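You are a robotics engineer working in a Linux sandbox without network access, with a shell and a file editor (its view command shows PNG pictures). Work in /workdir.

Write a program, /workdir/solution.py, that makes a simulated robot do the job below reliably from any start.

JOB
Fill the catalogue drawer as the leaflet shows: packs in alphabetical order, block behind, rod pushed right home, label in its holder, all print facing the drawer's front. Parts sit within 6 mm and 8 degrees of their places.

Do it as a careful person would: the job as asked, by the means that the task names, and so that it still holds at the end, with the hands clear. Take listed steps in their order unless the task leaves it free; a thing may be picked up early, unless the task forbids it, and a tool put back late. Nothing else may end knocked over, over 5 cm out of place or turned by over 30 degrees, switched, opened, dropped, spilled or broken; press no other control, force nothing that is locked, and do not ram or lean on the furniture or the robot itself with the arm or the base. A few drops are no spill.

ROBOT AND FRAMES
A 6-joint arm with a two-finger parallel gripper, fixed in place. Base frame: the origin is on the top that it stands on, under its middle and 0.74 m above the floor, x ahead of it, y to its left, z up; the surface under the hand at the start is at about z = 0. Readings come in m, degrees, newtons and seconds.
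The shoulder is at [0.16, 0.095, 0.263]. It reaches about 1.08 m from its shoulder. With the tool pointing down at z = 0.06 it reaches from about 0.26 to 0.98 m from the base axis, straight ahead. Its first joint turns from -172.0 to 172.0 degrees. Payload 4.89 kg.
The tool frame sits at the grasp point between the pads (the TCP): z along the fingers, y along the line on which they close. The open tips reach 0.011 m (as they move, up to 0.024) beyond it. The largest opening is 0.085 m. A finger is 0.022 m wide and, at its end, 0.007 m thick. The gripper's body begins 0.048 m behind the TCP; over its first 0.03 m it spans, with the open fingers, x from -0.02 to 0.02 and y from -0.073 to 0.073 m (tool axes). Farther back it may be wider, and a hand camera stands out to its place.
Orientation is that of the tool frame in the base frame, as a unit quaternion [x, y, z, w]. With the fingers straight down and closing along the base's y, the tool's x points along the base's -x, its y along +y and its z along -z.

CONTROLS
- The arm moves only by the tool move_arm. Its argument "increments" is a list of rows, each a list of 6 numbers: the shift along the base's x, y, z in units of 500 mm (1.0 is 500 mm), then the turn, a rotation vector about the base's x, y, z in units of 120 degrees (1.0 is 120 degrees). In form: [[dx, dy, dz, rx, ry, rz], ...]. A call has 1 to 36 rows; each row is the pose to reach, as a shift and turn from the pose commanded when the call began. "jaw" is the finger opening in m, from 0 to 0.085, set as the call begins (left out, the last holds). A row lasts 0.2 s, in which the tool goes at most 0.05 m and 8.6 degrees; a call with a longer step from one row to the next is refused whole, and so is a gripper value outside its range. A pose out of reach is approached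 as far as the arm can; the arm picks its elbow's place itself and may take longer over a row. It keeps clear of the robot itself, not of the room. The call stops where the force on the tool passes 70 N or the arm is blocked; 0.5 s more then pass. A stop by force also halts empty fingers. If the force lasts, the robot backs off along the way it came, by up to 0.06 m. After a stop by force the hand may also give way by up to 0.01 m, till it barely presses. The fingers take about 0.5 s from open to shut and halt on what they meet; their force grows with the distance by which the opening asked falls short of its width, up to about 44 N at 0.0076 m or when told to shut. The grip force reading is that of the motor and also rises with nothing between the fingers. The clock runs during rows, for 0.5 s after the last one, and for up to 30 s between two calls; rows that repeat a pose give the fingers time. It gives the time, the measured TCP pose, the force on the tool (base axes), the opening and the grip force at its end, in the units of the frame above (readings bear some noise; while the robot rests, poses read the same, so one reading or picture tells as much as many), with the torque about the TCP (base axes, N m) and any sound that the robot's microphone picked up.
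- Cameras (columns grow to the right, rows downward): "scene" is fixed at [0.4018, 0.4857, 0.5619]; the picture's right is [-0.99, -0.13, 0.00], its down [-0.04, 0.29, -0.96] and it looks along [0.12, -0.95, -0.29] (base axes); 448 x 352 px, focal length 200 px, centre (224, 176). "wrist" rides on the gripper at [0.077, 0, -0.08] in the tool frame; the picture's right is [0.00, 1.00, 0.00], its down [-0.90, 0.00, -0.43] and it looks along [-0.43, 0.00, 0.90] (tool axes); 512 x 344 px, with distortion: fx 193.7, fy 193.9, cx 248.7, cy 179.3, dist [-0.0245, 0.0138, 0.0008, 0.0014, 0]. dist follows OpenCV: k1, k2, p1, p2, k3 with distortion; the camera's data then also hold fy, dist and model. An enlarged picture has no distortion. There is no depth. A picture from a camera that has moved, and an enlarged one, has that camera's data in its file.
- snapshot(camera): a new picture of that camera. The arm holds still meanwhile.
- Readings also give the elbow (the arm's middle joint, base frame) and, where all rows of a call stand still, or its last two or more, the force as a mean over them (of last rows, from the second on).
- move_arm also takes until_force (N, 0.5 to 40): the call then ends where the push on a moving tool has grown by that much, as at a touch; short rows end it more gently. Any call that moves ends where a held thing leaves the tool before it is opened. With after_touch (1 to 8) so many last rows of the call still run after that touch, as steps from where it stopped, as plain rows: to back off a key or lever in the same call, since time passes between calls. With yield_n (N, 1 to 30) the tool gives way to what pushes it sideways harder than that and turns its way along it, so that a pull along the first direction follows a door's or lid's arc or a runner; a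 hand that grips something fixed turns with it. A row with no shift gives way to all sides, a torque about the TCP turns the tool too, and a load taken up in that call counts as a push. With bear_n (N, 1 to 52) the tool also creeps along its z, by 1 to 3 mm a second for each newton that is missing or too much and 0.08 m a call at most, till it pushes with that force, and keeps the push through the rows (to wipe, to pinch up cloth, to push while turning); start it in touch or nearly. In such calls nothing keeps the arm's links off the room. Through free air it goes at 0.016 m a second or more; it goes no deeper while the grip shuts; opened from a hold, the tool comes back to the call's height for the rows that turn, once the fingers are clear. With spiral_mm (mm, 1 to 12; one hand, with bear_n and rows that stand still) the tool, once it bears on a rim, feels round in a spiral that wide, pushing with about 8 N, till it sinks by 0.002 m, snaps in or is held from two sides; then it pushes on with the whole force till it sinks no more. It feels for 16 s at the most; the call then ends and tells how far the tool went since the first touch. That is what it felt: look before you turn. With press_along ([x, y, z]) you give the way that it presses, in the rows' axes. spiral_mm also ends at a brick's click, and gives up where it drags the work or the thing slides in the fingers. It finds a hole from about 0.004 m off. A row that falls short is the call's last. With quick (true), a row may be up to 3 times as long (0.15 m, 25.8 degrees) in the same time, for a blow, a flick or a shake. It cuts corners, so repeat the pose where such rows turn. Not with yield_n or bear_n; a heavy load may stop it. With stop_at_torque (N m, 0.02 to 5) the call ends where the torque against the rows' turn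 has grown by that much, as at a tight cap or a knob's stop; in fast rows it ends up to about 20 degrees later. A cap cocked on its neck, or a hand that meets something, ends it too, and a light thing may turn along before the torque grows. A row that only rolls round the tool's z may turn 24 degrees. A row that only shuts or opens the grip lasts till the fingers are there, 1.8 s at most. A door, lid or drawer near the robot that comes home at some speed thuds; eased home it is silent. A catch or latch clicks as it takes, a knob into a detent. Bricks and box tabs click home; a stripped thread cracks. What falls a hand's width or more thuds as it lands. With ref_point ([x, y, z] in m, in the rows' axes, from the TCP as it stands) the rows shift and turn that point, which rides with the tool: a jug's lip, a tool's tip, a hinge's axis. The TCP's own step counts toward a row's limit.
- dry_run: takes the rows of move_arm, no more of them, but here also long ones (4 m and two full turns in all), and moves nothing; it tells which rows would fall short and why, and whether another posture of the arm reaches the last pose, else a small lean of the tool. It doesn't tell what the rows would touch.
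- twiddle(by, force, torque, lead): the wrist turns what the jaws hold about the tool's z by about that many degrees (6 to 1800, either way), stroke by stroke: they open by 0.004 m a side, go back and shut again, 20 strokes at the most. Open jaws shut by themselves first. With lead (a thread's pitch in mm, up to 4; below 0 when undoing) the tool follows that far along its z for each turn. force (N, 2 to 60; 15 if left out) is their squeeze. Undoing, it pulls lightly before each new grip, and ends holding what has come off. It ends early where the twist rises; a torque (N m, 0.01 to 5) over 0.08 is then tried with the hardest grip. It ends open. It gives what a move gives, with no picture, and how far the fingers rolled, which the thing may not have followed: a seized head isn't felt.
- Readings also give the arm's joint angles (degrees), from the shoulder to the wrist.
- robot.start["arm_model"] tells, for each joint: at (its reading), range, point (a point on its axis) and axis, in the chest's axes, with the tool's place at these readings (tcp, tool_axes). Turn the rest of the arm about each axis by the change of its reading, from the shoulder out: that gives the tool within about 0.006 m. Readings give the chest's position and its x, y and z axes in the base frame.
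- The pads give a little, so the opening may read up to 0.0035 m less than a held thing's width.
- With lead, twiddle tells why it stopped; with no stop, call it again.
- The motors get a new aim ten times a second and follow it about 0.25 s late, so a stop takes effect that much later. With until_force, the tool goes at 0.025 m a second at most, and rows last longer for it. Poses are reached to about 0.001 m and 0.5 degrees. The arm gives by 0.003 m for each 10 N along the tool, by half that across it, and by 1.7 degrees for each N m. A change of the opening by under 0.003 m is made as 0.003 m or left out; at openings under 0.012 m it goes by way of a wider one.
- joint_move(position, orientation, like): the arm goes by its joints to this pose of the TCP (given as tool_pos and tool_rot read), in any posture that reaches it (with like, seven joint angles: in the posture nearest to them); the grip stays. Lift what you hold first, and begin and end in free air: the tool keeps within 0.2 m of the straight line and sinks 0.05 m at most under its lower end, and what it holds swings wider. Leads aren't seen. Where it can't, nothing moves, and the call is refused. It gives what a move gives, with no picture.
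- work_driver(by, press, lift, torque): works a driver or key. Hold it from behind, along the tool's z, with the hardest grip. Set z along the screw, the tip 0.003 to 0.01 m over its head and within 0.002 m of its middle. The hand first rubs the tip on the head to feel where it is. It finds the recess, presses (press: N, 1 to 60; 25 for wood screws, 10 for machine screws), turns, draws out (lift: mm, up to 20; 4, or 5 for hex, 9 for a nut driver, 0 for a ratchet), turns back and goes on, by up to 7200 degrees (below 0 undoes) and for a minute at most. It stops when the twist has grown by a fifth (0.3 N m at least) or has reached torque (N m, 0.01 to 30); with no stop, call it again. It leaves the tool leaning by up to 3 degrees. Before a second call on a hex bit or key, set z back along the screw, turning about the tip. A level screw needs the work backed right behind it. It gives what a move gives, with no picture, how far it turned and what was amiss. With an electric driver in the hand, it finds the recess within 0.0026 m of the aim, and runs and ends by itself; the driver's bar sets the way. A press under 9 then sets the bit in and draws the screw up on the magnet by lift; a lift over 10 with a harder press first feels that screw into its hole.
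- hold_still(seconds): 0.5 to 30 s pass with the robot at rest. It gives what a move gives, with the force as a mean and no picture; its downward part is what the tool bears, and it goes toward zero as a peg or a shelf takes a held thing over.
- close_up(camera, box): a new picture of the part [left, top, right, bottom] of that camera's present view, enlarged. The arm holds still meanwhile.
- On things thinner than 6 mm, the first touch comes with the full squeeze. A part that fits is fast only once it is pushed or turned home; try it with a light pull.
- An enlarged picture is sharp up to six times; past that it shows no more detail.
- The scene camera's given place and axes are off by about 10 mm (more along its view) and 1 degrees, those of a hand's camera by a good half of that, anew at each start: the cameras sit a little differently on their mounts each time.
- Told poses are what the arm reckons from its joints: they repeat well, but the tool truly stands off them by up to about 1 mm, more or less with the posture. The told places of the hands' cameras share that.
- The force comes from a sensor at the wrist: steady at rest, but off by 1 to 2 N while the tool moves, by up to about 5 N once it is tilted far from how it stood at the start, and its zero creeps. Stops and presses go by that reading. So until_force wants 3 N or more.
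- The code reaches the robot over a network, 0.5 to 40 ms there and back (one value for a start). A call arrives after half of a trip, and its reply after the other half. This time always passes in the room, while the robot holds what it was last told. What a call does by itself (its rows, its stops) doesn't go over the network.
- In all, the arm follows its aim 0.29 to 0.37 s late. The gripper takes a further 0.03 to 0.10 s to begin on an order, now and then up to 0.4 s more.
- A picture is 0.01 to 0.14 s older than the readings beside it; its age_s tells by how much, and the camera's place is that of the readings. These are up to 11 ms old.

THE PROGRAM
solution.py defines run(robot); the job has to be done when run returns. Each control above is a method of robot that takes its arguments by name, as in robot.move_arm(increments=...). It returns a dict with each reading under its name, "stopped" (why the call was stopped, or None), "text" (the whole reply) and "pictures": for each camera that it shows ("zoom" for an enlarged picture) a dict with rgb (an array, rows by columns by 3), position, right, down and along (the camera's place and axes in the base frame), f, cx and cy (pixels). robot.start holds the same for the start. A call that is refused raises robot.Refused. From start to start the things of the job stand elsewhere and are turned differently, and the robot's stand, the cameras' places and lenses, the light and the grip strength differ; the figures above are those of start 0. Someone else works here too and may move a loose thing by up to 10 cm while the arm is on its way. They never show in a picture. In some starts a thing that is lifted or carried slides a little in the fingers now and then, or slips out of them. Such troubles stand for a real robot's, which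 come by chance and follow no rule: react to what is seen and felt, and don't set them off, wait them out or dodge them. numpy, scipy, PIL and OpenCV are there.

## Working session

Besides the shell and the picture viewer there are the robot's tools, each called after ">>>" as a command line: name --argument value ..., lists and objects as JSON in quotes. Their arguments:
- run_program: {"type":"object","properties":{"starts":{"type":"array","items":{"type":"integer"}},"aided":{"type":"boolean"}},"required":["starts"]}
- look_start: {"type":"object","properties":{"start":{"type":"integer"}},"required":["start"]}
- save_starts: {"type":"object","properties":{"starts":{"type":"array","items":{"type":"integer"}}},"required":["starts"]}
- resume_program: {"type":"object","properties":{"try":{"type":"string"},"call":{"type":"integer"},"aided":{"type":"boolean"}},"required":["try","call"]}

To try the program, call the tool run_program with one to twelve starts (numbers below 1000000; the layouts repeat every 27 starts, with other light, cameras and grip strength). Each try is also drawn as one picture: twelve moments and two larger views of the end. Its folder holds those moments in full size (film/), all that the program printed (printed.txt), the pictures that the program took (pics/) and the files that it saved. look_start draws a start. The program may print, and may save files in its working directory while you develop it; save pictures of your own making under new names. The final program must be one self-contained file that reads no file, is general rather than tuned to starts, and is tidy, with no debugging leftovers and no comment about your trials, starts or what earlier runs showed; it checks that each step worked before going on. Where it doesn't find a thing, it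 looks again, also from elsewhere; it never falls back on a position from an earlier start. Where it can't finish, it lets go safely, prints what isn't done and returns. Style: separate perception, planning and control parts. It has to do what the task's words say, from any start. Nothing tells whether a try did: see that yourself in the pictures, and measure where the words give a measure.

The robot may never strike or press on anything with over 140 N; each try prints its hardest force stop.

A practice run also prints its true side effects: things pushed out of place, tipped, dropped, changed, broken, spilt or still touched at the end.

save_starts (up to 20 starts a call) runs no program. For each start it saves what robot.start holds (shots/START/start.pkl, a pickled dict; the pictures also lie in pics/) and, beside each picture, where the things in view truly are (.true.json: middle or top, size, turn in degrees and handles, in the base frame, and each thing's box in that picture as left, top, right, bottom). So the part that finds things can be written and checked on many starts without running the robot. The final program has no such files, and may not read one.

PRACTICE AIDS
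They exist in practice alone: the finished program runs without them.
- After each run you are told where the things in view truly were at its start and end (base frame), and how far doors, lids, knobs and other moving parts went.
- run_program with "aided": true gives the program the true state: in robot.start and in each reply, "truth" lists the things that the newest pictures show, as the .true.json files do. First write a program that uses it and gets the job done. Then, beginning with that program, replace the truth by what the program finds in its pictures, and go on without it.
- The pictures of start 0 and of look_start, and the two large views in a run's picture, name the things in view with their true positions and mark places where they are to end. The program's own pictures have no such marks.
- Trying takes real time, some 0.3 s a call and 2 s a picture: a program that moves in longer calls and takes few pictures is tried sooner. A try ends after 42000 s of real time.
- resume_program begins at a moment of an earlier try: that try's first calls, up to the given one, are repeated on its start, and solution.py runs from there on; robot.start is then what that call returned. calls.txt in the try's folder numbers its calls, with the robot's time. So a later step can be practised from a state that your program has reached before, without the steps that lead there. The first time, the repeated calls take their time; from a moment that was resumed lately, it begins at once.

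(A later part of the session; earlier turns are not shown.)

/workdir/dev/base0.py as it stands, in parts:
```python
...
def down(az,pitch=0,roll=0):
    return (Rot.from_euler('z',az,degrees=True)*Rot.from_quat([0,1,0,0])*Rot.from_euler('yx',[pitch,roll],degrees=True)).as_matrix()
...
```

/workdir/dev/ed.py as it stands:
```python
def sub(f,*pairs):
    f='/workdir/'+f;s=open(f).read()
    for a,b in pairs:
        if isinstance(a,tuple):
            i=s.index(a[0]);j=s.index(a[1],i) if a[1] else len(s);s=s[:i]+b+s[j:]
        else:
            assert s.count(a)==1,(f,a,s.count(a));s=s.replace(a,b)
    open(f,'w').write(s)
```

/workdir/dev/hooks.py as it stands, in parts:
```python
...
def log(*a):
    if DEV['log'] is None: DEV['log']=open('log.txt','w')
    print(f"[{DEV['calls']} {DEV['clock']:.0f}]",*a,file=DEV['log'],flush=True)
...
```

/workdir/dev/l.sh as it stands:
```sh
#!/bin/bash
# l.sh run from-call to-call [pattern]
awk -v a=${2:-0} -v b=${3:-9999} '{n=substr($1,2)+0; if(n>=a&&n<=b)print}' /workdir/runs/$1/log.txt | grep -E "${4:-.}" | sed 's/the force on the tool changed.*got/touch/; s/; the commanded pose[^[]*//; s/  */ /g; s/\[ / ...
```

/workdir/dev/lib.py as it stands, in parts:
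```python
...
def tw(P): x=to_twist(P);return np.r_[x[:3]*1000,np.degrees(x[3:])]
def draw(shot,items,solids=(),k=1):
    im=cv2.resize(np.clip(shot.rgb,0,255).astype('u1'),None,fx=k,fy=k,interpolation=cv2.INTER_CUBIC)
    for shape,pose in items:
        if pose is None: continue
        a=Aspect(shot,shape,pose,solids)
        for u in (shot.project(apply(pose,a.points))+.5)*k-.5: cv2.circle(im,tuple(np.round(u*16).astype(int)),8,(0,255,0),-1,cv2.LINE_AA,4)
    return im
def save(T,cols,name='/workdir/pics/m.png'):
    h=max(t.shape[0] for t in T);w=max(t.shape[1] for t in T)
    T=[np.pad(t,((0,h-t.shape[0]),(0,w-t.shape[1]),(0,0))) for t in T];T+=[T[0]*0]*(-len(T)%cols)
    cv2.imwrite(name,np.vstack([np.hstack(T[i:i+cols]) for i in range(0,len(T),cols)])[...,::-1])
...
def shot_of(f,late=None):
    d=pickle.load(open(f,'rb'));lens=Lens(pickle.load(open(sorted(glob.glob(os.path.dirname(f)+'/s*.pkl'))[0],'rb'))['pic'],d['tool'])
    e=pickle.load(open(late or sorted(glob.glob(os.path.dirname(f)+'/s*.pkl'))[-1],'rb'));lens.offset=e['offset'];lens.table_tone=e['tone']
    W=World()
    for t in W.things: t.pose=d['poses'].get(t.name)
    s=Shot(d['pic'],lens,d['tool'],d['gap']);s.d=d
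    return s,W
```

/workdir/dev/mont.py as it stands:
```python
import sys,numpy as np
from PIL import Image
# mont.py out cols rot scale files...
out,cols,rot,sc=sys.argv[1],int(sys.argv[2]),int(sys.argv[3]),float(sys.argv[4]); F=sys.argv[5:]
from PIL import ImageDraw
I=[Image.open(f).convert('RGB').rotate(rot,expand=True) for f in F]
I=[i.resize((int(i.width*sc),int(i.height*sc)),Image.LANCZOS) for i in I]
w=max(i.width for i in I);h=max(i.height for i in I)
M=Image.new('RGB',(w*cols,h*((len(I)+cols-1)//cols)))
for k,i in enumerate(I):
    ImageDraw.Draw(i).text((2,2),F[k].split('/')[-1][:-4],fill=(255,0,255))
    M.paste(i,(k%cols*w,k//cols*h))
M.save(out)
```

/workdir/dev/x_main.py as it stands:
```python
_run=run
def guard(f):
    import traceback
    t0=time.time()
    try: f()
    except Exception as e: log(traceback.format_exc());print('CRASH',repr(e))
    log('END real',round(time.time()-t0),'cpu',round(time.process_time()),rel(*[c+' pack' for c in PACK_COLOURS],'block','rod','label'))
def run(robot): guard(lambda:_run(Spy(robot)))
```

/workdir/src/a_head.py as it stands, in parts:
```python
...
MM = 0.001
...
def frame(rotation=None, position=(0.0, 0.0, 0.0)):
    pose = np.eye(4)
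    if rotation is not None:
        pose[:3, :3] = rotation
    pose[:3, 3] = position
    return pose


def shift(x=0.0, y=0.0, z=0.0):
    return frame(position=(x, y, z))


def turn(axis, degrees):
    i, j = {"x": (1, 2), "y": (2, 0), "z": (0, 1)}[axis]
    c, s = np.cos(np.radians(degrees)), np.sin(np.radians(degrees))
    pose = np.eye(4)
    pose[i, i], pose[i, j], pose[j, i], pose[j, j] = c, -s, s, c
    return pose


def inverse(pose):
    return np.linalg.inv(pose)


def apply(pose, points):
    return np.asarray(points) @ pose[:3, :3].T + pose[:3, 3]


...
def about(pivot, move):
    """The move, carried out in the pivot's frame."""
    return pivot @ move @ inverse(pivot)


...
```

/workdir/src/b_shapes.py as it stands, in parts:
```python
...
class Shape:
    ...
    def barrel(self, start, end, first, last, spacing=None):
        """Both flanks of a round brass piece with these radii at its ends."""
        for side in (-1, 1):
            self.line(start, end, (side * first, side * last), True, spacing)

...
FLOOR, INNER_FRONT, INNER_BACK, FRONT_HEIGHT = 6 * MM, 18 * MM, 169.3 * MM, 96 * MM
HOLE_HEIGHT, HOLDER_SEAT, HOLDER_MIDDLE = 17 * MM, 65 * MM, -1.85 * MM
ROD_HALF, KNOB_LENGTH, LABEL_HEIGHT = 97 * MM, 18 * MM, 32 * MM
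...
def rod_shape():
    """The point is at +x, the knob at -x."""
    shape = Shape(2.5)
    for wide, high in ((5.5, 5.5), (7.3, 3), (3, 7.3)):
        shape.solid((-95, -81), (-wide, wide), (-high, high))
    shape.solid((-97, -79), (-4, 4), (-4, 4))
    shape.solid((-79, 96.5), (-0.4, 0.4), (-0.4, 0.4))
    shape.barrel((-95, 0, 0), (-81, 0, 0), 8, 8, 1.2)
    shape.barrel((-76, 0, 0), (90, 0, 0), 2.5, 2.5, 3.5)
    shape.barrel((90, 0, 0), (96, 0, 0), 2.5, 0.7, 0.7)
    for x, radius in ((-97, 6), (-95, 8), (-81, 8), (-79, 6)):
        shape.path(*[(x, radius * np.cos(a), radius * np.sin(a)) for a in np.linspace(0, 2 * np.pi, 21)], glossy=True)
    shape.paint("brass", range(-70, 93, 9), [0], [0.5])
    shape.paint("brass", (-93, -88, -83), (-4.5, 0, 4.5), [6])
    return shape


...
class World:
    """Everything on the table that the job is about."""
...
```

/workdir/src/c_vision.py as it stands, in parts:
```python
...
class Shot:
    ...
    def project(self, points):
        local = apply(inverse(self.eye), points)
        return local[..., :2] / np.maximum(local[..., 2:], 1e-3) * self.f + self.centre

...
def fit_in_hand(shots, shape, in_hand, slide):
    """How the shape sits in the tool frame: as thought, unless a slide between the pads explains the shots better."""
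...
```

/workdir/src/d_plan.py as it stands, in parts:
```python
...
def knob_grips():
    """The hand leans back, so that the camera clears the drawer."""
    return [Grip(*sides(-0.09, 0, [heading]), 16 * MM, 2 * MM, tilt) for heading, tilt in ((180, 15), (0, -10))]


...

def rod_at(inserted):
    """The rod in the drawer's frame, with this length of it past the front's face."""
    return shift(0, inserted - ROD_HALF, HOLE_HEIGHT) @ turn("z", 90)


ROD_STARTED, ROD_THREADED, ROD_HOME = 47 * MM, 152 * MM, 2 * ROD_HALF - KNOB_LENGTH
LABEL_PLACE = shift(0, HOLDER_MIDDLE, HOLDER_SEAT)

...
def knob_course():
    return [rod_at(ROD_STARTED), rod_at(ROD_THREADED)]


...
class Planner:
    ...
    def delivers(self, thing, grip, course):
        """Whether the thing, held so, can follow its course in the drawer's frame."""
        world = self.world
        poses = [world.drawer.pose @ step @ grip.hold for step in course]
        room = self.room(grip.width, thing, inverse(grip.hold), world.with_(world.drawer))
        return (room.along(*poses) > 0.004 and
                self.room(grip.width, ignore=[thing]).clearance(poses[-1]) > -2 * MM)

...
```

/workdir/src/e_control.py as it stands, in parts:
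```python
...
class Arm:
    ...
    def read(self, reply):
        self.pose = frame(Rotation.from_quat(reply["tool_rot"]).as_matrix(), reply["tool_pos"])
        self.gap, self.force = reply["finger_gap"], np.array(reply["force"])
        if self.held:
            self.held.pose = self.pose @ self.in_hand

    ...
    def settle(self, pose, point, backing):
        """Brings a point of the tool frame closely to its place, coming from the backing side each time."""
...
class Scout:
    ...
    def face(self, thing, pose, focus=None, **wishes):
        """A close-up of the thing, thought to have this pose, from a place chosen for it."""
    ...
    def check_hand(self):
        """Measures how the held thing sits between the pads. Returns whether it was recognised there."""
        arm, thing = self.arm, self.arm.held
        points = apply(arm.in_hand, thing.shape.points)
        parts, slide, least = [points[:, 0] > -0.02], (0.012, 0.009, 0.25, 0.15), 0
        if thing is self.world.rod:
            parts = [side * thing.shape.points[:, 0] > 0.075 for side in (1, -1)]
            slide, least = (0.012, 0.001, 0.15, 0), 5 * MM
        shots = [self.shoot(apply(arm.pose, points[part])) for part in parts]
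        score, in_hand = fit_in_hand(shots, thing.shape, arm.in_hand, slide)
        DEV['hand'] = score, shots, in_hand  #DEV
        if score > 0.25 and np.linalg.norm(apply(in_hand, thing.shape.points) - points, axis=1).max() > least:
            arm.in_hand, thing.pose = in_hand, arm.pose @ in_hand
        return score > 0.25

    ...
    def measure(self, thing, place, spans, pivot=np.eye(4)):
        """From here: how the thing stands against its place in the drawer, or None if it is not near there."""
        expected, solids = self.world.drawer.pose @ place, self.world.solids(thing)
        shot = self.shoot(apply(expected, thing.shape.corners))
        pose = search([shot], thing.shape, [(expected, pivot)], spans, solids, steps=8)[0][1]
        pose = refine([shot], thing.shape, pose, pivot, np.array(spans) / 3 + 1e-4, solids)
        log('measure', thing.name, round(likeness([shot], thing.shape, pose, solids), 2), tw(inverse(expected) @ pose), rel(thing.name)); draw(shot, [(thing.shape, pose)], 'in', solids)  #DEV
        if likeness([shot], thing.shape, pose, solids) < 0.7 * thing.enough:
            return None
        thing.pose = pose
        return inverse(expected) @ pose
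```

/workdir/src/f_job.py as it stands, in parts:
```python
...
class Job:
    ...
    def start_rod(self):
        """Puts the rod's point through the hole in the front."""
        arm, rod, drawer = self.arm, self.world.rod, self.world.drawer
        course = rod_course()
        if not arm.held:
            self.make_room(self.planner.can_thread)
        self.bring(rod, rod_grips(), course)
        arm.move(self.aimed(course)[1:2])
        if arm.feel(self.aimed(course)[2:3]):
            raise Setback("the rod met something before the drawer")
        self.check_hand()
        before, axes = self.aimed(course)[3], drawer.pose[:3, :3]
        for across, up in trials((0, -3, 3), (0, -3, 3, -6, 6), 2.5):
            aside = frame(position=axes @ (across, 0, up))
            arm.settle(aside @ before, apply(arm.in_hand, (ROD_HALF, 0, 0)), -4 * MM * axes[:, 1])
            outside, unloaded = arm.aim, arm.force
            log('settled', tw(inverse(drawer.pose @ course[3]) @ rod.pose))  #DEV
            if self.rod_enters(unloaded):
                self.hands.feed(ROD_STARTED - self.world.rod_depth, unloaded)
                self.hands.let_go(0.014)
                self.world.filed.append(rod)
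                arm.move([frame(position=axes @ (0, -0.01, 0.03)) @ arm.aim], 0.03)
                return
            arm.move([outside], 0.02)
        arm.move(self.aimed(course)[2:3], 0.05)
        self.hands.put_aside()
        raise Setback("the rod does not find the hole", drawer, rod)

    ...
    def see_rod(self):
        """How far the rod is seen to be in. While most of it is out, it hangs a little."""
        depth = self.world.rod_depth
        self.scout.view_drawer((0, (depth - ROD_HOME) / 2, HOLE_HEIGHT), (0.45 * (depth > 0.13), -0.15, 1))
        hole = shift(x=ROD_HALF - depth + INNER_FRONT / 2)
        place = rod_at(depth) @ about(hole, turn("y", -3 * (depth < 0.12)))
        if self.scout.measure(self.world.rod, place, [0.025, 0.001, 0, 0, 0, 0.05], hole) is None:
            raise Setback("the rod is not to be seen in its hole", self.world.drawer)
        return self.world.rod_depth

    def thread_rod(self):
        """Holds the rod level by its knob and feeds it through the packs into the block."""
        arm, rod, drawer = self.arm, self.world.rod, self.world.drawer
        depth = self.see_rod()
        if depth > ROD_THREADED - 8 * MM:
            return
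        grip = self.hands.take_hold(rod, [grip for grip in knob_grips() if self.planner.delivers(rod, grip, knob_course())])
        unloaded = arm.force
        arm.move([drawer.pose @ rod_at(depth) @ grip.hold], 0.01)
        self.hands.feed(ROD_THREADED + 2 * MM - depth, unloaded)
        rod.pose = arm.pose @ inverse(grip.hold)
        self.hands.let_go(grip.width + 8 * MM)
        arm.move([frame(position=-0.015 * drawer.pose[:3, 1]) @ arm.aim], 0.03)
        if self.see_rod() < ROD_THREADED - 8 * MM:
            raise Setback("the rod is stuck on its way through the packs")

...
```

View /workdir/pics/m.png

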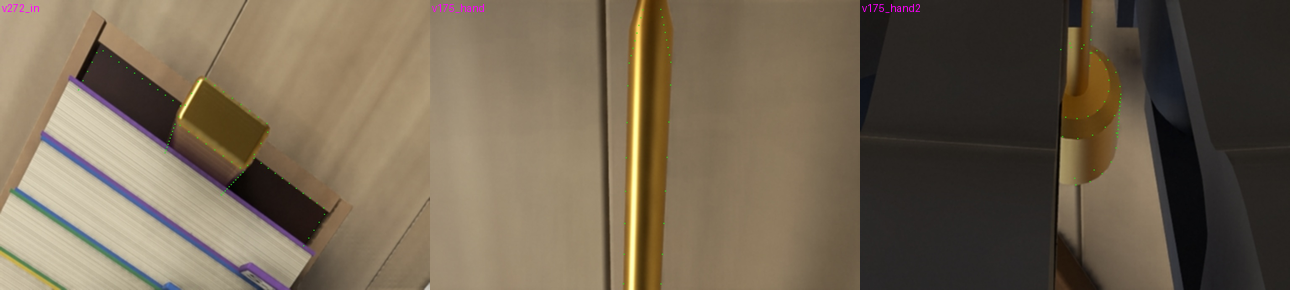

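```bash
cd /workdir && cat > /tmp/t.py <<'EOF'
exec(open('/workdir/dev/lib.py').read())
T=[]
for run,n in (('023_start9',204),('023_start11',173),('023_start22',165),('022_start11',181),('023_start0',175),('022_start0',155)):
    S=[shot_of(f'runs/{run}/s{k:03d}.pkl')[0] for k in (n-1,n)];W=World();sh=W.rod.shape;H=S[0].d['in_hand'];P=S[0].tool@H
    out=[]
    s=S[0]
    for x in (70,85,92,95):
        ys=np.arange(-5,5,.02)*MM;g=np.array([[apply(P,(xx*MM,0,0))+y*s.tool[:3,1] for y in ys] for xx in np.linspace(x-.3,x+.3,9)])
        t=cv2.remap(s.tone,np.float32(s.project(g)),None,cv2.INTER_CUBIC).mean(0);r=cv2.remap(s.rgb,np.float32(s.project(g)),None,cv2.INTER_CUBIC).mean(0)
        for q in (t[:,1:],r):
            d=np.linalg.norm(q[6:]-q[:-6],axis=1);y=ys[3:-3]/MM;on=np.flatnonzero(d>.3*d.max());a=on[0]+d[on[0]:on[0]+20].argmax();b=on[-1]-20+d[on[-1]-20:on[-1]].argmax();out.append((y[b]-y[a])/2)
    xs=np.arange(92,101,.05)*MM;g=apply(P,np.outer(xs,(1,0,0)))+(y[a]+y[b])/2*MM*s.tool[:3,1];t=cv2.remap(s.tone,np.float32(s.project(g[None])),None,cv2.INTER_CUBIC)[0];d=np.linalg.norm(t[6:,1:]-t[:-6,1:],axis=1)
    print(run,np.array(out),'tip',xs[3+d.argmax()]/MM)
    im=draw(S[1],[(sh,P)],k=2);u=(S[1].project(apply(P,(-.086,0,0)))*2).astype(int);T.append(im[max(u[1]-230,0):u[1]+230,max(u[0]-130,0):u[0]+130])
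save(T,6)
EOF
python /tmp/t.py
```

```text
023_start9 [2.35 1.87 2.34 2.44 2.34 2.41 1.52 1.6 ] tip 97.89999999999966
023_start11 [2.38 2.44 2.33 2.38 2.27 2.34 1.33 1.39] tip 97.2499999999997
023_start22 [2.35 2.44 2.35 2.45 2.35 2.4  1.62 1.67] tip 97.2999999999997
022_start11 [2.33 2.42 2.35 2.44 2.34 2.4  1.31 1.49] tip 97.3999999999997
023_start0 [3.5  3.85 3.75 3.78 3.87 2.   3.9  2.04] tip 97.69999999999968
022_start0 [3.15 3.15 3.39 3.37 3.44 1.69 3.14 1.88] tip 97.59999999999968
```

View /workdir/pics/m.png

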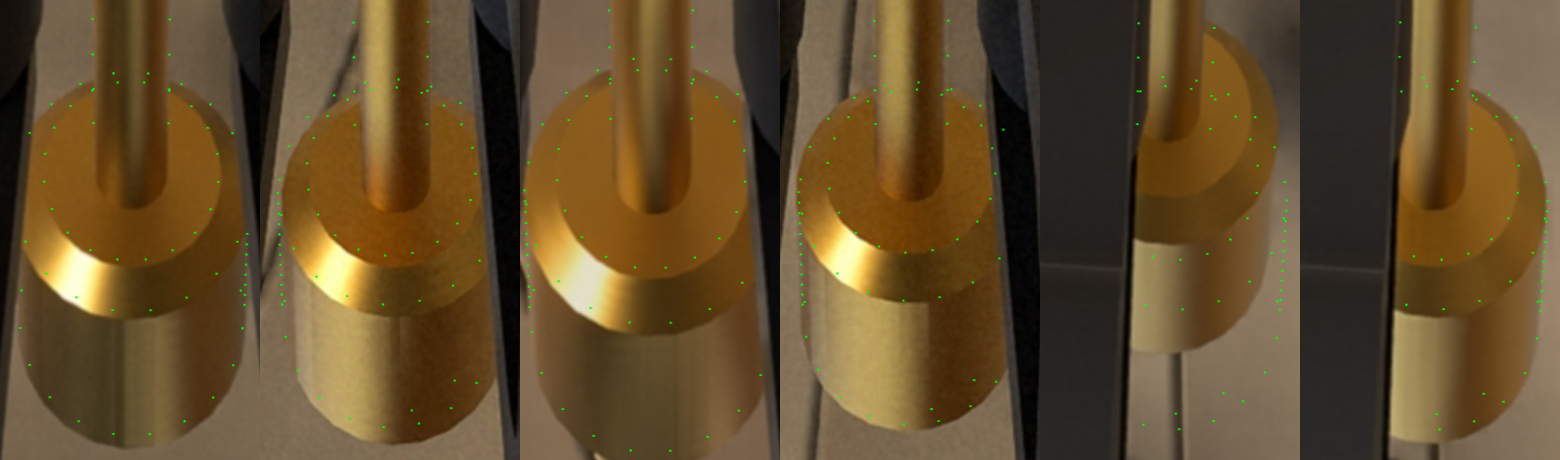

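```bash
cd /workdir && cat > /tmp/e.py <<'EOF'
exec(open('dev/ed.py').read())
sub('src/b_shapes.py',('(90, 0, 0), 2.5, 2.5, 3.5)','(92, 0, 0), 2.36, 2.36, 3.5)'),('shape.barrel((90, 0, 0), (96, 0, 0), 2.5, 0.7, 0.7)','shape.barrel((92, 0, 0), (97, 0, 0), 2.36, 0.75, 0.6)'))
EOF
python /tmp/e.py; cat > /tmp/t.py <<'EOF'
exec(open('/workdir/dev/lib.py').read())
T=[]
for run,n in (('023_start9',204),('023_start11',173),('023_start22',165),('022_start11',181),('023_start0',175),('022_start0',155),('022_start0',189)):
    S=[shot_of(f'runs/{run}/s{k:03d}.pkl')[0] for k in (n-1,n)];W=World();sh=W.rod.shape
    if n!=189: H=S[0].d['in_hand']
    sc,G=fit_in_hand(S,sh,H,(0.012, 0.001, 0.15, 0));print(run,round(sc,2),tw(inverse(H)@G),apply(G-H,(.097,0,0))*1000)
EOF
python /tmp/t.py
```

```text
023_start9 0.49 [2.09 0.04 0.34 0.01 0.88 0.04] [ 2.08 -0.1   1.16]
023_start11 0.43 [ 1.21 -0.14 -0.09 -0.01  1.    0.35] [ 1.19 -0.08  1.85]
023_start22 0.48 [2.61 0.08 0.82 0.   0.79 0.14] [ 2.6  -0.32  0.51]
022_start11 0.43 [ 0.3   0.4  -0.11 -0.01  0.2   0.18] [ 0.3  -0.59  0.59]
023_start0 0.47 [ 2.51 -0.57  1.63  0.02 -2.9  -1.54] [ 2.35  0.25 -7.27]
022_start0 0.46 [ 2.11 -0.01  0.57  0.02  0.77  0.23] [ 2.1  -0.05  0.82]
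022_start0 0.42 [ 2.38 -0.76  1.55  0.02 -1.39 -0.74] [ 2.34  0.26 -4.38]
```

```bash
cd /workdir && cat > /tmp/e.py <<'EOF'
exec(open('dev/ed.py').read())
sub('src/e_control.py',('(0.012, 0.001, 0.15, 0), 5 * MM','(0.012, 0.001, 0.15, 0), 3 * MM'),
('np.linalg.norm(apply(in_hand, thing.shape.points) - points, axis=1).max() > least','np.abs(apply(in_hand, thing.shape.points) - points).max() > least'),
('< 0.7 * thing.enough:','< 0.2:'))
sub('src/d_plan.py',
('''def rod_at(inserted):
    """The rod in the drawer's frame, with this length of it past the front's face."""
    return shift(0, inserted - ROD_HALF, HOLE_HEIGHT) @ turn("z", 90)''','''def rod_at(inserted, droop=0):
    """The rod in the drawer's frame, with this length of it past the front's face; its knob may hang down."""
    hole = shift(0, INNER_FRONT / 2, HOLE_HEIGHT) @ turn("x", droop)
    return hole @ shift(y=inserted - ROD_HALF - INNER_FRONT / 2) @ turn("z", 90)'''),
('    return [rod_at(ROD_STARTED), rod_at(ROD_THREADED)]','    return [rod_at(ROD_STARTED - 8 * MM, DROOP), rod_at(ROD_STARTED), rod_at(ROD_THREADED)]'),
('LABEL_PLACE = shift','DROOP = 3.5  # of a rod that is only started in its hole\nLABEL_PLACE = shift'),
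('for heading, tilt in ((180, 15), (0, -10))]','\n            for heading, tilt in ((180, 15), (180, 25), (0, 0), (0, -10), (0, -20))]'),
('2 * MM, tilt) \n','2 * MM, tilt)\n'))
sub('src/f_job.py',
('rod_at(depth) @ about(hole, turn("y", -3 * (depth < 0.12)))','rod_at(depth, DROOP * (depth < 0.12))'),
('self.planner.delivers(rod, grip, knob_course())])','self.planner.delivers(rod, grip, knob_course()[1:])])'),
('''            aside = frame(position=axes @ (across, 0, up))
            arm.settle(aside @ before,''','''            aside = shift(y=across) @ about(shift(z=0.018), turn("y", np.degrees(up / ROD_HALF)))
            arm.settle(before @ aside,'''))
EOF
python /tmp/e.py && dev/build.sh dev/hooks.py dev/x_main.py && (timeout 500 python dev/t_plan.py 0 2 > /tmp/a.txt 2>&1 & timeout 500 python dev/t_plan.py 1 2 > /tmp/b.txt 2>&1; wait; sort -n /tmp/a.txt /tmp/b.txt | grep -E 'slide|NO|Err|Setb')
```

```text
7 0 1 0 0 0 0 slide[  0.  -0. -30.] rod:1 label:0 0s
11 0 0 0 0 1 0 slide[-0. -0. 30.] rod:0 label:1 0s
12 0 0 0 0 0 0 slide[  0.  -0. -45.] rod:shift(2.7,0.09,45,r0) label:0 2s
14 0 0 1 1 NODELIV 2 slide[-0. -0. 60.] rod:shift(1.1,0.16,45,r0) label:? 11s
16 0 0 0 0 0 0 slide[-0. -0. 15.] rod:0 label:0 0s
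18 0 0 0 0 1 0 slide[-0. -0. 30.] rod:shift(-0.2,0.09,20,r0) label:0 1s
19 0 1 0 0 1 0 slide[  0.  -0. -15.] rod:1 label:0 0s
20 0 0 0 0 4 0 slide[  0.  -0. -15.] rod:shift(0.4,0.09,20,r0) label:0 1s
23 0 0 0 0 0 0 slide[-0. -0. 30.] rod:1 label:1 0s
24 0 0 0 0 1 0 slide[-0. -0. 15.] rod:shift(0.4,0.09,20,r0) label:0 4s
```

>>> run_program --starts '[2,9,13,22]' --aided true

```text
start 2: the program ran to its end; ended at 1073 s after 584 calls; force stops 0; side effects: none; picture: runs/024_start2/film.png
truly, at the start (base frame, m): oak catalogue drawer middle [0.547, -0.306, 0.048], turned 124.0 degrees; red card pack middle [0.351, -0.339, 0.046], turned -123.0 degrees; yellow card pack middle [0.898, -0.101, 0.046], turned -121.0 degrees; green card pack middle [0.833, -0.442, 0.046], turned 10.0 degrees; blue card pack middle [0.782, -0.228, 0.046], turned 163.0 degrees; purple card pack middle [0.913, -0.356, 0.046], turned -155.0 degrees; follower block middle [0.755, -0.328, 0.048], turned -137.0 degrees; brass card rod middle [0.38, -0.117, 0.02], turned -62.0 degrees; drawer label middle [0.106, -0.279, 0.022], turned 162.0 degrees; rod rest middle [0.379, -0.118, 0.012], turned -152.0 degrees
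truly, at the end (base frame, m): oak catalogue drawer middle [0.545, -0.307, 0.048], turned 124.0 degrees; red card pack middle [0.58, -0.283, 0.052], turned 124.0 degrees; yellow card pack middle [0.56, -0.296, 0.052], turned 124.0 degrees; green card pack middle [0.54, -0.309, 0.052], turned 124.0 degrees; blue card pack middle [0.52, -0.323, 0.052], turned 124.0 degrees; purple card pack middle [0.5, -0.336, 0.052], turned 124.0 degrees; follower block middle [0.48, -0.349, 0.054], turned -56.0 degrees; drawer label middle [0.106, -0.279, 0.022], turned 162.0 degrees; catalogue leaflet middle [0.524, -0.601, 0.133], turned 178.0 degrees; slotted label stand middle [0.106, -0.279, 0.007], turned 162.0 degrees
CRASH Setback('the packs stand too far back')

start 9: the program ran to its end; ended at 796 s after 382 calls; force stops 0; side effects: none; picture: runs/024_start9/film.png
truly, at the start (base frame, m): oak catalogue drawer middle [0.516, -0.233, 0.048], turned -94.0 degrees; red card pack middle [0.392, -0.372, 0.046], turned -167.0 degrees; yellow card pack middle [0.892, -0.16, 0.046], turned -167.0 degrees; green card pack middle [0.815, -0.431, 0.046], turned 157.0 degrees; blue card pack middle [0.745, -0.172, 0.046], turned 37.0 degrees; purple card pack middle [0.91, -0.27, 0.046], turned 156.0 degrees; follower block middle [0.704, -0.32, 0.048], turned 153.0 degrees; brass card rod middle [0.26, -0.29, 0.02], turned -71.0 degrees; drawer label middle [0.279, -0.455, 0.022], turned -175.0 degrees; rod rest middle [0.259, -0.29, 0.012], turned -161.0 degrees; slotted label stand middle [0.279, -0.455, 0.007], turned -175.0 degrees
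truly, at the end (base frame, m): oak catalogue drawer middle [0.519, -0.233, 0.048], turned -94.0 degrees; red card pack middle [0.475, -0.229, 0.052], turned -94.0 degrees; yellow card pack middle [0.499, -0.232, 0.052], turned -94.0 degrees; green card pack middle [0.523, -0.234, 0.052], turned -94.0 degrees; blue card pack middle [0.547, -0.235, 0.052], turned -94.0 degrees; purple card pack middle [0.571, -0.238, 0.052], turned -94.0 degrees; follower block middle [0.595, -0.238, 0.054], turned 86.0 degrees; drawer label middle [0.44, -0.228, 0.081], turned -94.0 degrees; rod rest middle [0.259, -0.29, 0.012], turned -161.0 degrees; slotted label stand middle [0.279, -0.455, 0.007], turned -175.0 degrees; catalogue leaflet middle [0.67, -0.601, 0.133], turned -175.0 degrees

start 13: the program ran to its end; ended at 396 s after 186 calls; force stops 0; side effects: none; picture: runs/024_start13/film.png
truly, at the start (base frame, m): oak catalogue drawer middle [0.344, 0.498, 0.048], turned -155.0 degrees; red card pack middle [0.489, 0.27, 0.046], turned -37.0 degrees; yellow card pack middle [0.179, 0.862, 0.046], turned -69.0 degrees; green card pack middle [0.417, 0.755, 0.046], turned -149.0 degrees; blue card pack middle [0.107, 0.681, 0.046], turned -72.0 degrees; purple card pack middle [0.451, 0.884, 0.046], turned -14.0 degrees; follower block middle [0.304, 0.707, 0.048], turned -77.0 degrees; brass card rod middle [0.262, 0.192, 0.02], turned -27.0 degrees; drawer label middle [0.444, 0.098, 0.022], turned -99.0 degrees; rod rest middle [0.261, 0.192, 0.012], turned -117.0 degrees
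truly, at the end (base frame, m): oak catalogue drawer middle [0.344, 0.498, 0.048], turned -155.0 degrees; red card pack middle [0.325, 0.541, 0.052], turned -154.0 degrees; yellow card pack middle [0.334, 0.518, 0.052], turned -154.0 degrees; purple card pack middle [0.451, 0.88, 0.046], turned -14.0 degrees; follower block middle [0.304, 0.707, 0.048], turned -77.0 degrees; drawer label middle [0.444, 0.098, 0.022], turned -99.0 degrees; catalogue leaflet middle [0.616, 0.566, 0.133], turned -87.0 degrees
CRASH Setback('the arm fell short')

start 22: the program ran to its end; ended at 643 s after 331 calls; force stops 0; side effects: none; picture: runs/024_start22/film.png
truly, at the start (base frame, m): oak catalogue drawer middle [0.533, -0.251, 0.048], turned -101.0 degrees; red card pack middle [0.282, -0.506, 0.046], turned 106.0 degrees; yellow card pack middle [0.906, -0.178, 0.046], turned -140.0 degrees; green card pack middle [0.81, -0.372, 0.046], turned 166.0 degrees; blue card pack middle [0.738, -0.135, 0.046], turned -1.0 degrees; purple card pack middle [0.98, -0.369, 0.046], turned 19.0 degrees; follower block middle [0.689, -0.436, 0.048], turned 1.0 degrees; brass card rod middle [0.306, -0.312, 0.02], turned -78.0 degrees; drawer label middle [0.112, -0.301, 0.022], turned 176.0 degrees; catalogue leaflet middle [0.542, -0.602, 0.133], turned -179.0 degrees; rod rest middle [0.306, -0.312, 0.012], turned -168.0 degrees
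truly, at the end (base frame, m): oak catalogue drawer middle [0.533, -0.251, 0.048], turned -101.0 degrees; red card pack middle [0.487, -0.243, 0.052], turned -101.0 degrees; yellow card pack middle [0.511, -0.248, 0.052], turned -101.0 degrees; green card pack middle [0.723, -0.364, 0.037], turned 89.0 degrees; blue card pack middle [0.738, -0.135, 0.046], turned -1.0 degrees; purple card pack middle [0.98, -0.369, 0.046], turned 19.0 degrees; follower block middle [0.689, -0.437, 0.048], turned 1.0 degrees; brass card rod middle [0.306, -0.312, 0.02], turned -78.0 degrees; drawer label middle [0.112, -0.301, 0.022], turned 176.0 degrees; catalogue leaflet middle [0.542, -0.602, 0.133], turned -179.0 degrees
CRASH Setback('the green pack is not to be found')
```

```bash
cd /workdir && cat > dev/from.sh <<'EOF'
#!/bin/bash
# from.sh run pattern ncalls [filter]
n=$(grep -E "$2" /workdir/runs/$1/log.txt | head -1 | sed 's/\[\([0-9]*\).*/\1/'); /workdir/dev/l.sh $1 $((n-${5:-0})) $((n+$3)) "$4"
EOF
chmod +x dev/from.sh; dev/from.sh 024_start9 'STEP close_up' 200 'SETB|measure|closed|settled|inserted|pushed|END|gripped'; echo; dev/from.sh 024_start2 'STEP close_up' 30 'SETB|measure|closed|gripped|STOP'; echo; dev/from.sh 024_start13 'SETBACK' 22 . 3 | cut -c1-260; ls runs/024_start22/*green*
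```

```text
[220 476] measure rod 0.48 [-0.02 -4.04 0.01 -0. -0. -3.02] R[0.9 78.8 17. ] y0.0 t1
[223 479] measure red pack 0.64 [-1.38 6.28 -0.04 -0. -0. -0.02] R[-1.2 37.5 52. ] y0.0 t0
[224 479] measure block 0.28 [0.31 2.3 0. -0. 0. 0.05] R[0.4 157.9 54. ] y-180.0 t0
[228 490] gripped block 0.0181 [-1.2 0.7 0.4]
[229 493] closed [0.6 2.95 0.2 ] 0.0181
[235 500] measure red pack 0.7 [-0.9 2.76 -0.08 -0. -0. 0.13] R[-0.9 33.5 52. ] y0.0 t0
[236 500] measure block 0.33 [-0.64 1.86 0.02 0. 0. 0.06] R[-0.3 153.9 54. ] y-180.0 t0
[239 503] measure rod 0.46 [-2.9 -5.17 -0.01 -0. -0. -3.53] R[0.2 74.7 16. ] y0.0 t0
[246 520] gripped label 0.0021 [-0.7 0.3 0.6]
[254 537] settled [1.03 0.47 0.5 0.13 -0.14 0.23]
[255 540] inserted [0.21 0.82 18.1 0.13 -0.14 0.23] [-0.07 -0.41 0.9 ]
[259 547] settled [0.03 -1. -0.3 0.13 -0.14 0.23]
[260 551] inserted [0.03 -1.09 16. 0.13 -0.14 0.23] [0.19 0.11 1. ]
[266 562] settled [-0.42 1.17 -0.4 0.13 -0.14 0.23]
[267 565] inserted [-0.62 1.17 18.1 0.13 -0.14 0.23] [0.19 0.11 1. ]
[273 576] settled [-1.26 0.31 -0.4 0.13 -0.14 0.23]
[274 580] inserted [-1.66 0.3 16.9 0.13 -0.14 0.23] [0.21 -0.09 1.1 ]
[276 583] settled [1.45 0.19 0. 0.13 -0.14 0.23]
[277 587] inserted [1.45 0.2 17.1 0.13 -0.14 0.23] [0.41 -0.07 1. ]
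[279 590] settled [-1.59 -0.81 -0.3 0.13 -0.14 0.23]
[280 594] inserted [-2.1 -0.63 17.1 0.13 -0.14 0.23] [0.43 -0.37 0.5 ]
[286 605] settled [-1.94 1.47 -0.5 0.13 -0.14 0.23]
[287 608] inserted [-2.23 1.36 17.9 0.13 -0.14 0.23] [-0.51 0.17 1.6 ]
[290 614] settled [1.42 -0.81 0.5 0.13 -0.14 0.23]
[291 617] inserted [1.44 -1.1 17. 0.13 -0.14 0.23] [-0.17 -0.41 0.6 ]
[293 620] settled [1.4 0.99 -0.1 0.13 -0.14 0.23]
[294 624] inserted [1.39 1.1 17.9 0.13 -0.14 0.23] [0.45 -0.67 0.7 ]
[297 629] settled [-3.06 0.19 0.3 0.13 -0.14 0.23]
[298 633] inserted [-3.55 0.07 16.9 0.13 -0.14 0.23] [-0.19 -0.21 1.6 ]
[300 636] settled [3.17 -0.09 0.4 0.13 -0.14 0.23]
[301 640] inserted [3.07 0.01 16.8 0.13 -0.14 0.23] [-0.16 -0.61 0.7 ]
[303 644] settled [-3.48 -1.04 0.6 0.13 -0.14 0.23]
[304 647] inserted [-3.48 -1.03 17. 0.13 -0.14 0.23] [0.39 0.13 1.3 ]
[310 658] settled [-3.82 1.05 0. 0.13 -0.14 0.23]
[311 661] inserted [-3.9 0.85 17.9 0.13 -0.14 0.23] [-0.38 -0.33 1.3 ]
[317 672] settled [3.01 -0.71 0.3 0.13 -0.14 0.23]
[318 676] inserted [2.83 -0.91 16.9 0.13 -0.14 0.23] [-0.78 -0.25 0.5 ]
[322 683] settled [3.41 0.92 0.1 0.13 -0.14 0.23]
[323 686] inserted [2.79 1.09 18.1 0.13 -0.14 0.23] [0.1 0.01 1.1 ]
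[327 694] settled [-5.05 -0.04 -0.6 0.13 -0.14 0.23]
[328 697] inserted [-4.56 0.2 16.8 0.13 -0.14 0.23] [0.22 -0.29 0.9 ]
[331 703] settled [4.98 -0.07 0.3 0.13 -0.14 0.23]
[332 706] inserted [4.98 -0.06 16.9 0.13 -0.14 0.23] [-0.03 0.4 0.5 ]
[334 710] settled [-4.6 -0.81 -0.3 0.13 -0.14 0.23]
[335 714] inserted [-4.6 -0.8 16.7 0.13 -0.14 0.23] [-0.4 -0.03 0.8 ]
[341 724] settled [-4.84 1.38 0.7 0.13 -0.14 0.23]
[342 728] inserted [-5.05 1.47 18. 0.13 -0.14 0.23] [0.41 -0.17 1.3 ]
[348 739] settled [4.96 -1.28 0.1 0.13 -0.14 0.23]
[349 743] inserted [5.04 -1.06 16.7 0.13 -0.14 0.23] [-0.2 -0.01 1.1 ]
[355 754] settled [5.5 1.06 0.6 0.13 -0.14 0.23]
[356 757] inserted [5.58 1.38 17.9 0.13 -0.14 0.23] [-0.49 -0.23 1.3 ]
[357 758] SETBACK the label does not go into its holder
[367 775] settled [0.52 0.58 0.1 0.31 -0.15 -0.06]
[368 781] inserted [0.32 0.7 -0.2 0.31 -0.15 -0.06] [-0.3 -0.02 0.6 ]
[374 789] measure label 0.66 [-1.66 0. -8.57 0. -0.32 0. ] R[0.5 -1.5 81. ] y0.0 t0
[377 794] measure red pack 0.74 [-1.59 3.55 -0.04 -0. -0. 0.02] R[-0.9 33.5 52. ] y0.0 t0
[378 794] measure yellow pack 0.77 [-0.19 2.86 -0.02 -0. -0. 0.03] R[0.4 57.7 52. ] y0.0 t0
[379 794] measure green pack 0.83 [0.56 1.92 0. -0. 0. 0.05] R[0.7 81.8 52. ] y0.0 t0
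[380 794] measure blue pack 0.84 [-1.25 1.09 0.01 0. -0. 0.02] R[0. 105.8 52. ] y0.0 t0
[381 794] measure purple pack 0.74 [1.6 0.33 -0. -0. 0. 0.1 ] R[1.4 129.9 52. ] y0.0 t0
[382 794] measure block 0.39 [-0.51 2.51 0. 0. -0. -0.06] R[-0.3 153.9 54. ] y-180.0 t0
[382 794] END real 690 cpu 57 R[-0.9 33.5 52. ] y0.0 t0 R[0.4 57.7 52. ] y0.0 t0 R[0.7 81.8 52. ] y0.0 t0 R[0. 105.8 52. ] y0.0 t0 R[1.4 129.9 52. ] y0.0 t0 R[-0.3 153.9 54. ] y-180.0 t0 R[0.2 74.7 16

[202 461] measure rod 0.45 [-0.2 2.2 0. -0. -0. 0.87] R[-0.3 79.1 17. ] y0.0 t1
[205 464] measure red pack 0.56 [-0.44 6.42 -0.06 -0. -0. 0.01] R[-0.2 38. 52. ] y0.0 t0
[206 464] measure block 0.31 [-0.3 2.48 0.01 -0. -0. 0.04] R[-0.4 157.6 54. ] y-180.0 t0
[210 475] gripped block 0.018 [3.3 1.6 0.5]
[211 478] closed [-0.66 2.61 -0. ] 0.018
[217 485] measure red pack 0.67 [-0.12 4.12 -0.03 -0. 0. -0.07] R[-0.5 35.8 52. ] y0.0 t0
[218 485] measure block 0.42 [0.29 2.32 -0.01 0. 0. 0.05] R[-0.7 155.4 54. ] y-180.0 t0
[222 495] gripped block 0.018 [1.1 0.9 -0.3]
[223 497] closed [-1.19 -0.16 0.4 ] 0.018
[229 505] measure red pack 0.66 [-0.21 4.11 -0.04 -0. -0. -0.03] R[-0.5 35.8 52. ] y0.0 t0
[230 505] measure block 0.41 [0.68 2.08 0.02 0. 0. 0.07] R[0.7 155.6 54. ] y-180.0 t0

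[49 98] gripped red pack 0.0238 [-0.7 0.1 1.9]
[50 101] STOP row 9: the held thing left the tool[-0.8, 0.5, -0.3] [0.4894, 0.2708, 0.1333] 0.0
[50 101] SETBACK the red pack slipped out of the fingers
[55 109] accept red pack [0.62 0.59 0.53] [488.81 270.17 45.99] -36.9 T[489. 270. 46.] y-37.0 t0
[57 112] accept red pack [0.63 0.5 ] [489.18 270.38 46.01] -36.8 T[489. 270. 46.] y-37.0 t0
[60 120] gripped red pack 0.0241 [-0.9 0.4 5. ]
[61 123] STOP row 12: the held thing left the tool[0.0, 0.5, -0.2] [0.4894, 0.2709, 0.1801] 0.0
[61 123] SETBACK the red pack slipped out of the fingers
[65 128] accept red pack [0.62 0.61 0.51] [491.35 272.65 45.99] -36.7 T[491. 272. 46.] y-37.0 t0
[67 131] accept red pack [0.61 0.47] [491.13 272.9 46.02] -36.6 T[491. 272. 46.] y-37.0 t0
[70 139] gripped red pack 0.0238 [-0.7 0.6 1.1]
runs/024_start22/v074_green_pack.jpg
runs/024_start22/v083_green_pack.jpg
runs/024_start22/v085_green_pack.jpg
runs/024_start22/v097_green_pack.jpg
runs/024_start22/v111_green_pack_no.jpg
runs/024_start22/v113_green_pack_no.jpg
runs/024_start22/v116_green_pack_no.jpg
runs/024_start22/v118_green_pack_no.jpg
runs/024_start22/v120_green_pack_no.jpg
runs/024_start22/v122_green_pack_no.jpg
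runs/024_start22/v137_green_pack_no.jpg
runs/024_start22/v139_green_pack_no.jpg
runs/024_start22/v141_green_pack_no.jpg
runs/024_start22/v143_green_pack_no.jpg
runs/024_start22/v159_green_pack_no.jpg
runs/024_start22/v161_green_pack_no.jpg
runs/024_start22/v163_green_pack_no.jpg
runs/024_start22/v166_green_pack_no.jpg
runs/024_start22/v168_green_pack_no.jpg
runs/024_start22/v182_green_pack_no.jpg
runs/024_start22/v184_green_pack_no.jpg
runs/024_start22/v186_green_pack_no.jpg
runs/024_start22/v188_green_pack_no.jpg
runs/024_start22/v204_green_pack_no.jpg
runs/024_start22/v206_green_pack_no.jpg
runs/024_start22/v208_green_pack_no.jpg
runs/024_start22/v211_green_pack_no.jpg
runs/024_start22/v213_green_pack_no.jpg
runs/024_start22/v215_green_pack_no.jpg
runs/024_start22/v229_green_pack_no.jpg
runs/024_start22/v231_green_pack_no.jpg
runs/024_start22/v233_green_pack_no.jpg
runs/024_start22/v235_green_pack.jpg
runs/024_start22/v237_green_pack.jpg
runs/024_start22/v239_green_pack_no.jpg
runs/024_start22/v241_green_pack_no.jpg
runs/024_start22/v244_green_pack_no.jpg
runs/024_start22/v246_green_pack_no.jpg
runs/024_start22/v260_green_pack_no.jpg
runs/024_start22/v262_green_pack_no.jpg
runs/024_start22/v264_green_pack_no.jpg
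runs/024_start22/v266_green_pack_no.jpg
runs/024_start22/v282_green_pack_no.jpg
runs/024_start22/v284_green_pack_no.jpg
runs/024_start22/v286_green_pack_no.jpg
runs/024_start22/v289_green_pack_no.jpg
runs/024_start22/v291_green_pack_no.jpg
runs/024_start22/v293_green_pack_no.jpg
runs/024_start22/v307_green_pack_no.jpg
runs/024_start22/v309_green_pack_no.jpg
runs/024_start22/v311_green_pack_no.jpg
runs/024_start22/v313_green_pack_no.jpg
runs/024_start22/v329_green_pack_no.jpg
runs/024_start22/v331_green_pack_no.jpg
```

```bash
cd /workdir && dev/l.sh 024_start9 236 250 'accept|hand'; dev/l.sh 024_start9 357 367 'accept'; dev/l.sh 024_start13 70 200 'SETB' | head -5;  grep -B5 -m1 SHORT runs/024_start13/log.txt | sed 's/  */ /g' | cut -c1-520;  dev/l.sh 024_start22 74 112 'SETB|SETD|green' ; python dev/mont.py pics/m.png 3 0 0.42 runs/024_start22/v083_green_pack.jpg runs/024_start22/v097_green_pack.jpg runs/024_start22/v111_green_pack_no.jpg runs/024_start9/v249_drawer.jpg runs/024_start9/v236_in.jpg runs/024_start9/v239_in.jpg
```

```text
[238 503] accept drawer [0.35] [518.44 -233.51 48.61] -93.8 T[519. -233. 48.] y-94.0 t0
[241 507] accept label [0.63] [278.81 -454.95 22.16] -175.1 T[279. -455. 22.] y-175.0 t0
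[243 510] accept label [0.43] [279.02 -455.3 22.18] -175.1 T[279. -455. 22.] y-175.0 t0
[249 526] accept drawer [0.52] [519.01 -232.62 48.61] -93.8 T[519. -233. 48.] y-94.0 t0
[360 762] accept drawer [0.56] [519.12 -234.17 48.63] -94.2 T[519. -233. 48.] y-94.0 t0
[362 764] accept drawer [0.51] [518.87 -232.65 48.58] -93.7 T[519. -233. 48.] y-94.0 t0
[89 185] SETBACK the yellow pack slipped out of the fingers
[153 330] SETBACK the fingers missed the purple pack
[154 332] SETBACK the arm fell short
[164 352] SETBACK the fingers missed the purple pack
[165 354] SETBACK the arm fell short
[139 296] hand blue pack 0.65 [ 0.21 -0.15 -4. -0.29 -0.09 -0.12] gap 0.0238 [366.64 449.59 165.88] nom [367.09 448.95 169.8 ] T[367. 449. 167.] y-155.0 t12
[146 315] accept drawer [0.52] [344.13 498.49 48.58] -154.6 T[344. 498. 48.] y-155.0 t0
[147 315] measure blue pack 0.49 [-0.4 -0.53 -0. -0. 0. 0.43] R[ -0.7 104.5 52. ] y1.0 t0
[147 315] STEP (4,) cpu 45
[149 319] accept purple pack [0.55 0.44] [451.34 884.3 45.91] -13.9 T[451. 884. 46.] y-14.0 t0
[152 327] SHORT 0.0105 0.8 [ 56.79 73.36 28.32 113.04 86.06 -108.94] [56.7, 72.4, 0.0, 29.1, 113.7, 85.7, -109.1] clock: 327.2|tool_pos: [0.4479, 0.8675, 0.0988]|tool_rot: [0.986, -0.119, 0.013, -0.111]|force: [-1.8, -2.6, 12.6]|mean force: [-0.89, 2.53, 9.81]|moment: [-0.11, 0.07, 0.04]|finger_gap: 0.0|grasp_force: 26.6|joint angles: [56.7, 72.4, 0.0, 29.1, 113.7, 85.7, -109.1]|elbow: [0.2769, 0.3421, 0.3909]|
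[74 159] accept green pack [0.65 0.54] [810.67 -371.86 45.97] 165.9 T[810. -372. 46.] y166.0 t0
[77 166] gripped green pack 0.0237 [-0.4 1. 0.4]
[79 173] SETBACK the green pack slipped out of the fingers
[83 180] accept green pack [0.68 0.68 0.68] [697.54 -328.04 12.32] -105.9 [0. -1. -0.] T[697. -328. 12.] y-106.0 t90
[85 182] accept green pack [0.71 0.46 0.4 ] [697.29 -327.96 12.76] -105.9 [0. -1. -0.] T[697. -328. 12.] y-106.0 t90
[88 192] gripped green pack 0.0749 [0. 0.3 0. ]
[89 195] SETDOWN green pack [0.68 -0.29 0.01] [0. -1. 0.]
[91 196] hand green pack 0.64 [-0.45 0.75 0.31 -0.08 0.05 0.53] gap 0.0749 [727.74 -298.02 132.31] nom [727.32 -298.33 133.12] T[727. -298. 132.] y-106.0 t90
[97 217] accept green pack [0.66 0.47 0.46] [727.72 -297.25 12.41] -105.8 [0. -1. 0.] T[727. -298. 12.] y-106.0 t90
[101 229] gripped green pack 0.0749 [2.7 -0.7 0.7]
[102 232] SETDOWN green pack [0.77 -0.3 0.06] [-1. 0. 0.]
[105 240] hand green pack 0.05 [3.39 -6.18 -1.39 0.93 0.95 -8.33] gap 0.0749 [729.41 -214.17 179.94] nom [727.86 -221.12 184.04] T[728. -222. 182.] y-80.0 t90
[111 259] REJECT green pack [0.03 0.02 0.02] [718.55 -314.01 62.5 ] -176.2 [-1. 0. 0.] T[723. -364. 37.] y89.0 t90
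[111 259] SETBACK the green pack is not where it was
```

View /workdir/pics/m.png

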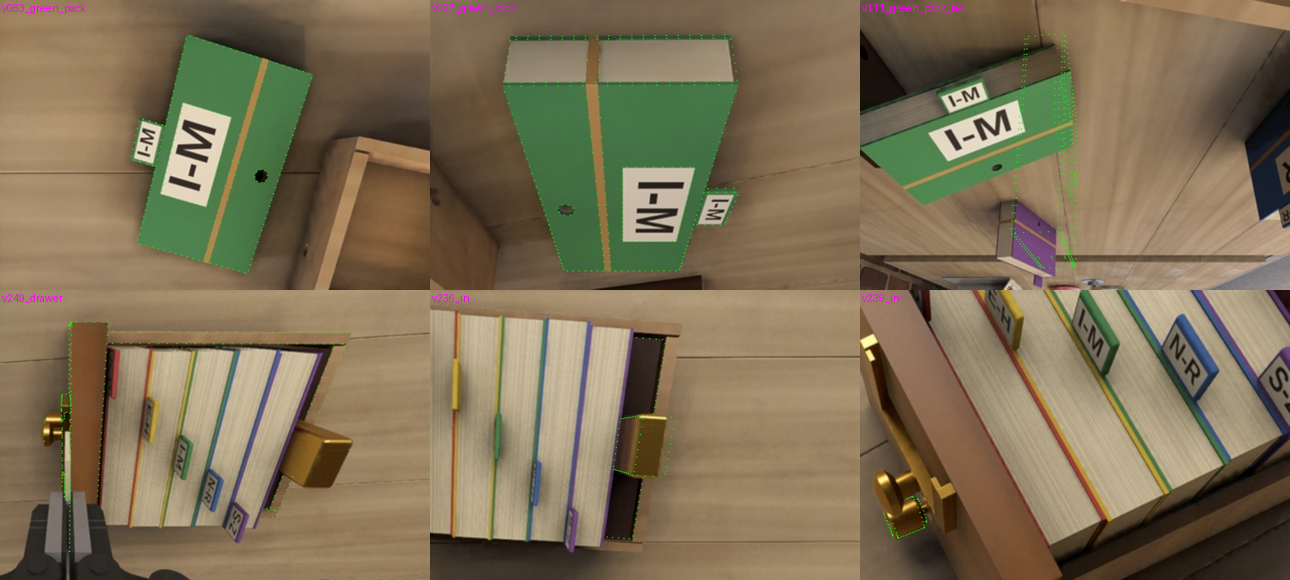

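```bash
cd /workdir && dev/l.sh 024_start22 97 111; sed -n '101,110p' runs/024_start22/calls.txt | cut -c1-160; ls runs/024_start22/film | head -30; cat > /tmp/t.py <<'EOF'
exec(open('/workdir/dev/lib.py').read())
s,W=shot_of('runs/024_start22/s105.pkl');print(s.d['in_hand'],s.tool,apply(s.d['in_hand'],W.packs[2].shape.corners)*1000)
EOF
python /tmp/t.py; python dev/mont.py pics/m.png 2 0 0.5 runs/024_start22/v105_hand.jpg runs/024_start22/v113_green_pack_no.jpg
```

```text
[97 217] accept green pack [0.66 0.47 0.46] [727.72 -297.25 12.41] -105.8 [0. -1. 0.] T[727. -298. 12.] y-106.0 t90
[101 229] gripped green pack 0.0749 [2.7 -0.7 0.7]
[102 232] SETDOWN green pack [0.77 -0.3 0.06] [-1. 0. 0.]
[105 240] hand green pack 0.05 [3.39 -6.18 -1.39 0.93 0.95 -8.33] gap 0.0749 [729.41 -214.17 179.94] nom [727.86 -221.12 184.04] T[728. -222. 182.] y-80.0 t90
[111 259] REJECT green pack [0.03 0.02 0.02] [718.55 -314.01 62.5 ] -176.2 [-1. 0. 0.] T[723. -364. 37.] y89.0 t90
[111 259] SETBACK the green pack is not where it was
101 228.7 s move_arm
102 232.5 s move_arm
103 236.1 s move_arm
104 239.8 s move_arm
105 239.8 s close_up
106 248.0 s move_arm
107 249.6 s move_arm
108 251.0 s move_arm
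109 254.6 s move_arm
110 259.3 s move_arm
00_0s.png
01_39s.png
02_71s.png
03_90s.png
04_122s.png
05_165s.png
06_217s.png
07_281s.png
08_349s.png
09_410s.png
10_523s.png
11_643s.png
[[-0.7   0.71 -0.    0.03]
 [ 0.    0.    1.   -0.04]
 [ 0.71  0.7  -0.   -0.02]
 [ 0.    0.    0.    1.  ]] [[-0.02 -1.   -0.01  0.74]
 [-0.71  0.02 -0.71 -0.21]
 [ 0.71 -0.01 -0.71  0.15]
 [ 0.    0.    0.    1.  ]] [[ 67.81 -38.   -70.49]
 [ 67.81  54.   -70.49]
 [ 84.88 -38.   -53.61]
 [ 84.88  54.   -53.61]
 [-20.06 -38.    18.41]
 [-20.06  54.    18.41]
 [ -3.   -38.    35.28]
 [ -3.    54.    35.28]]
```

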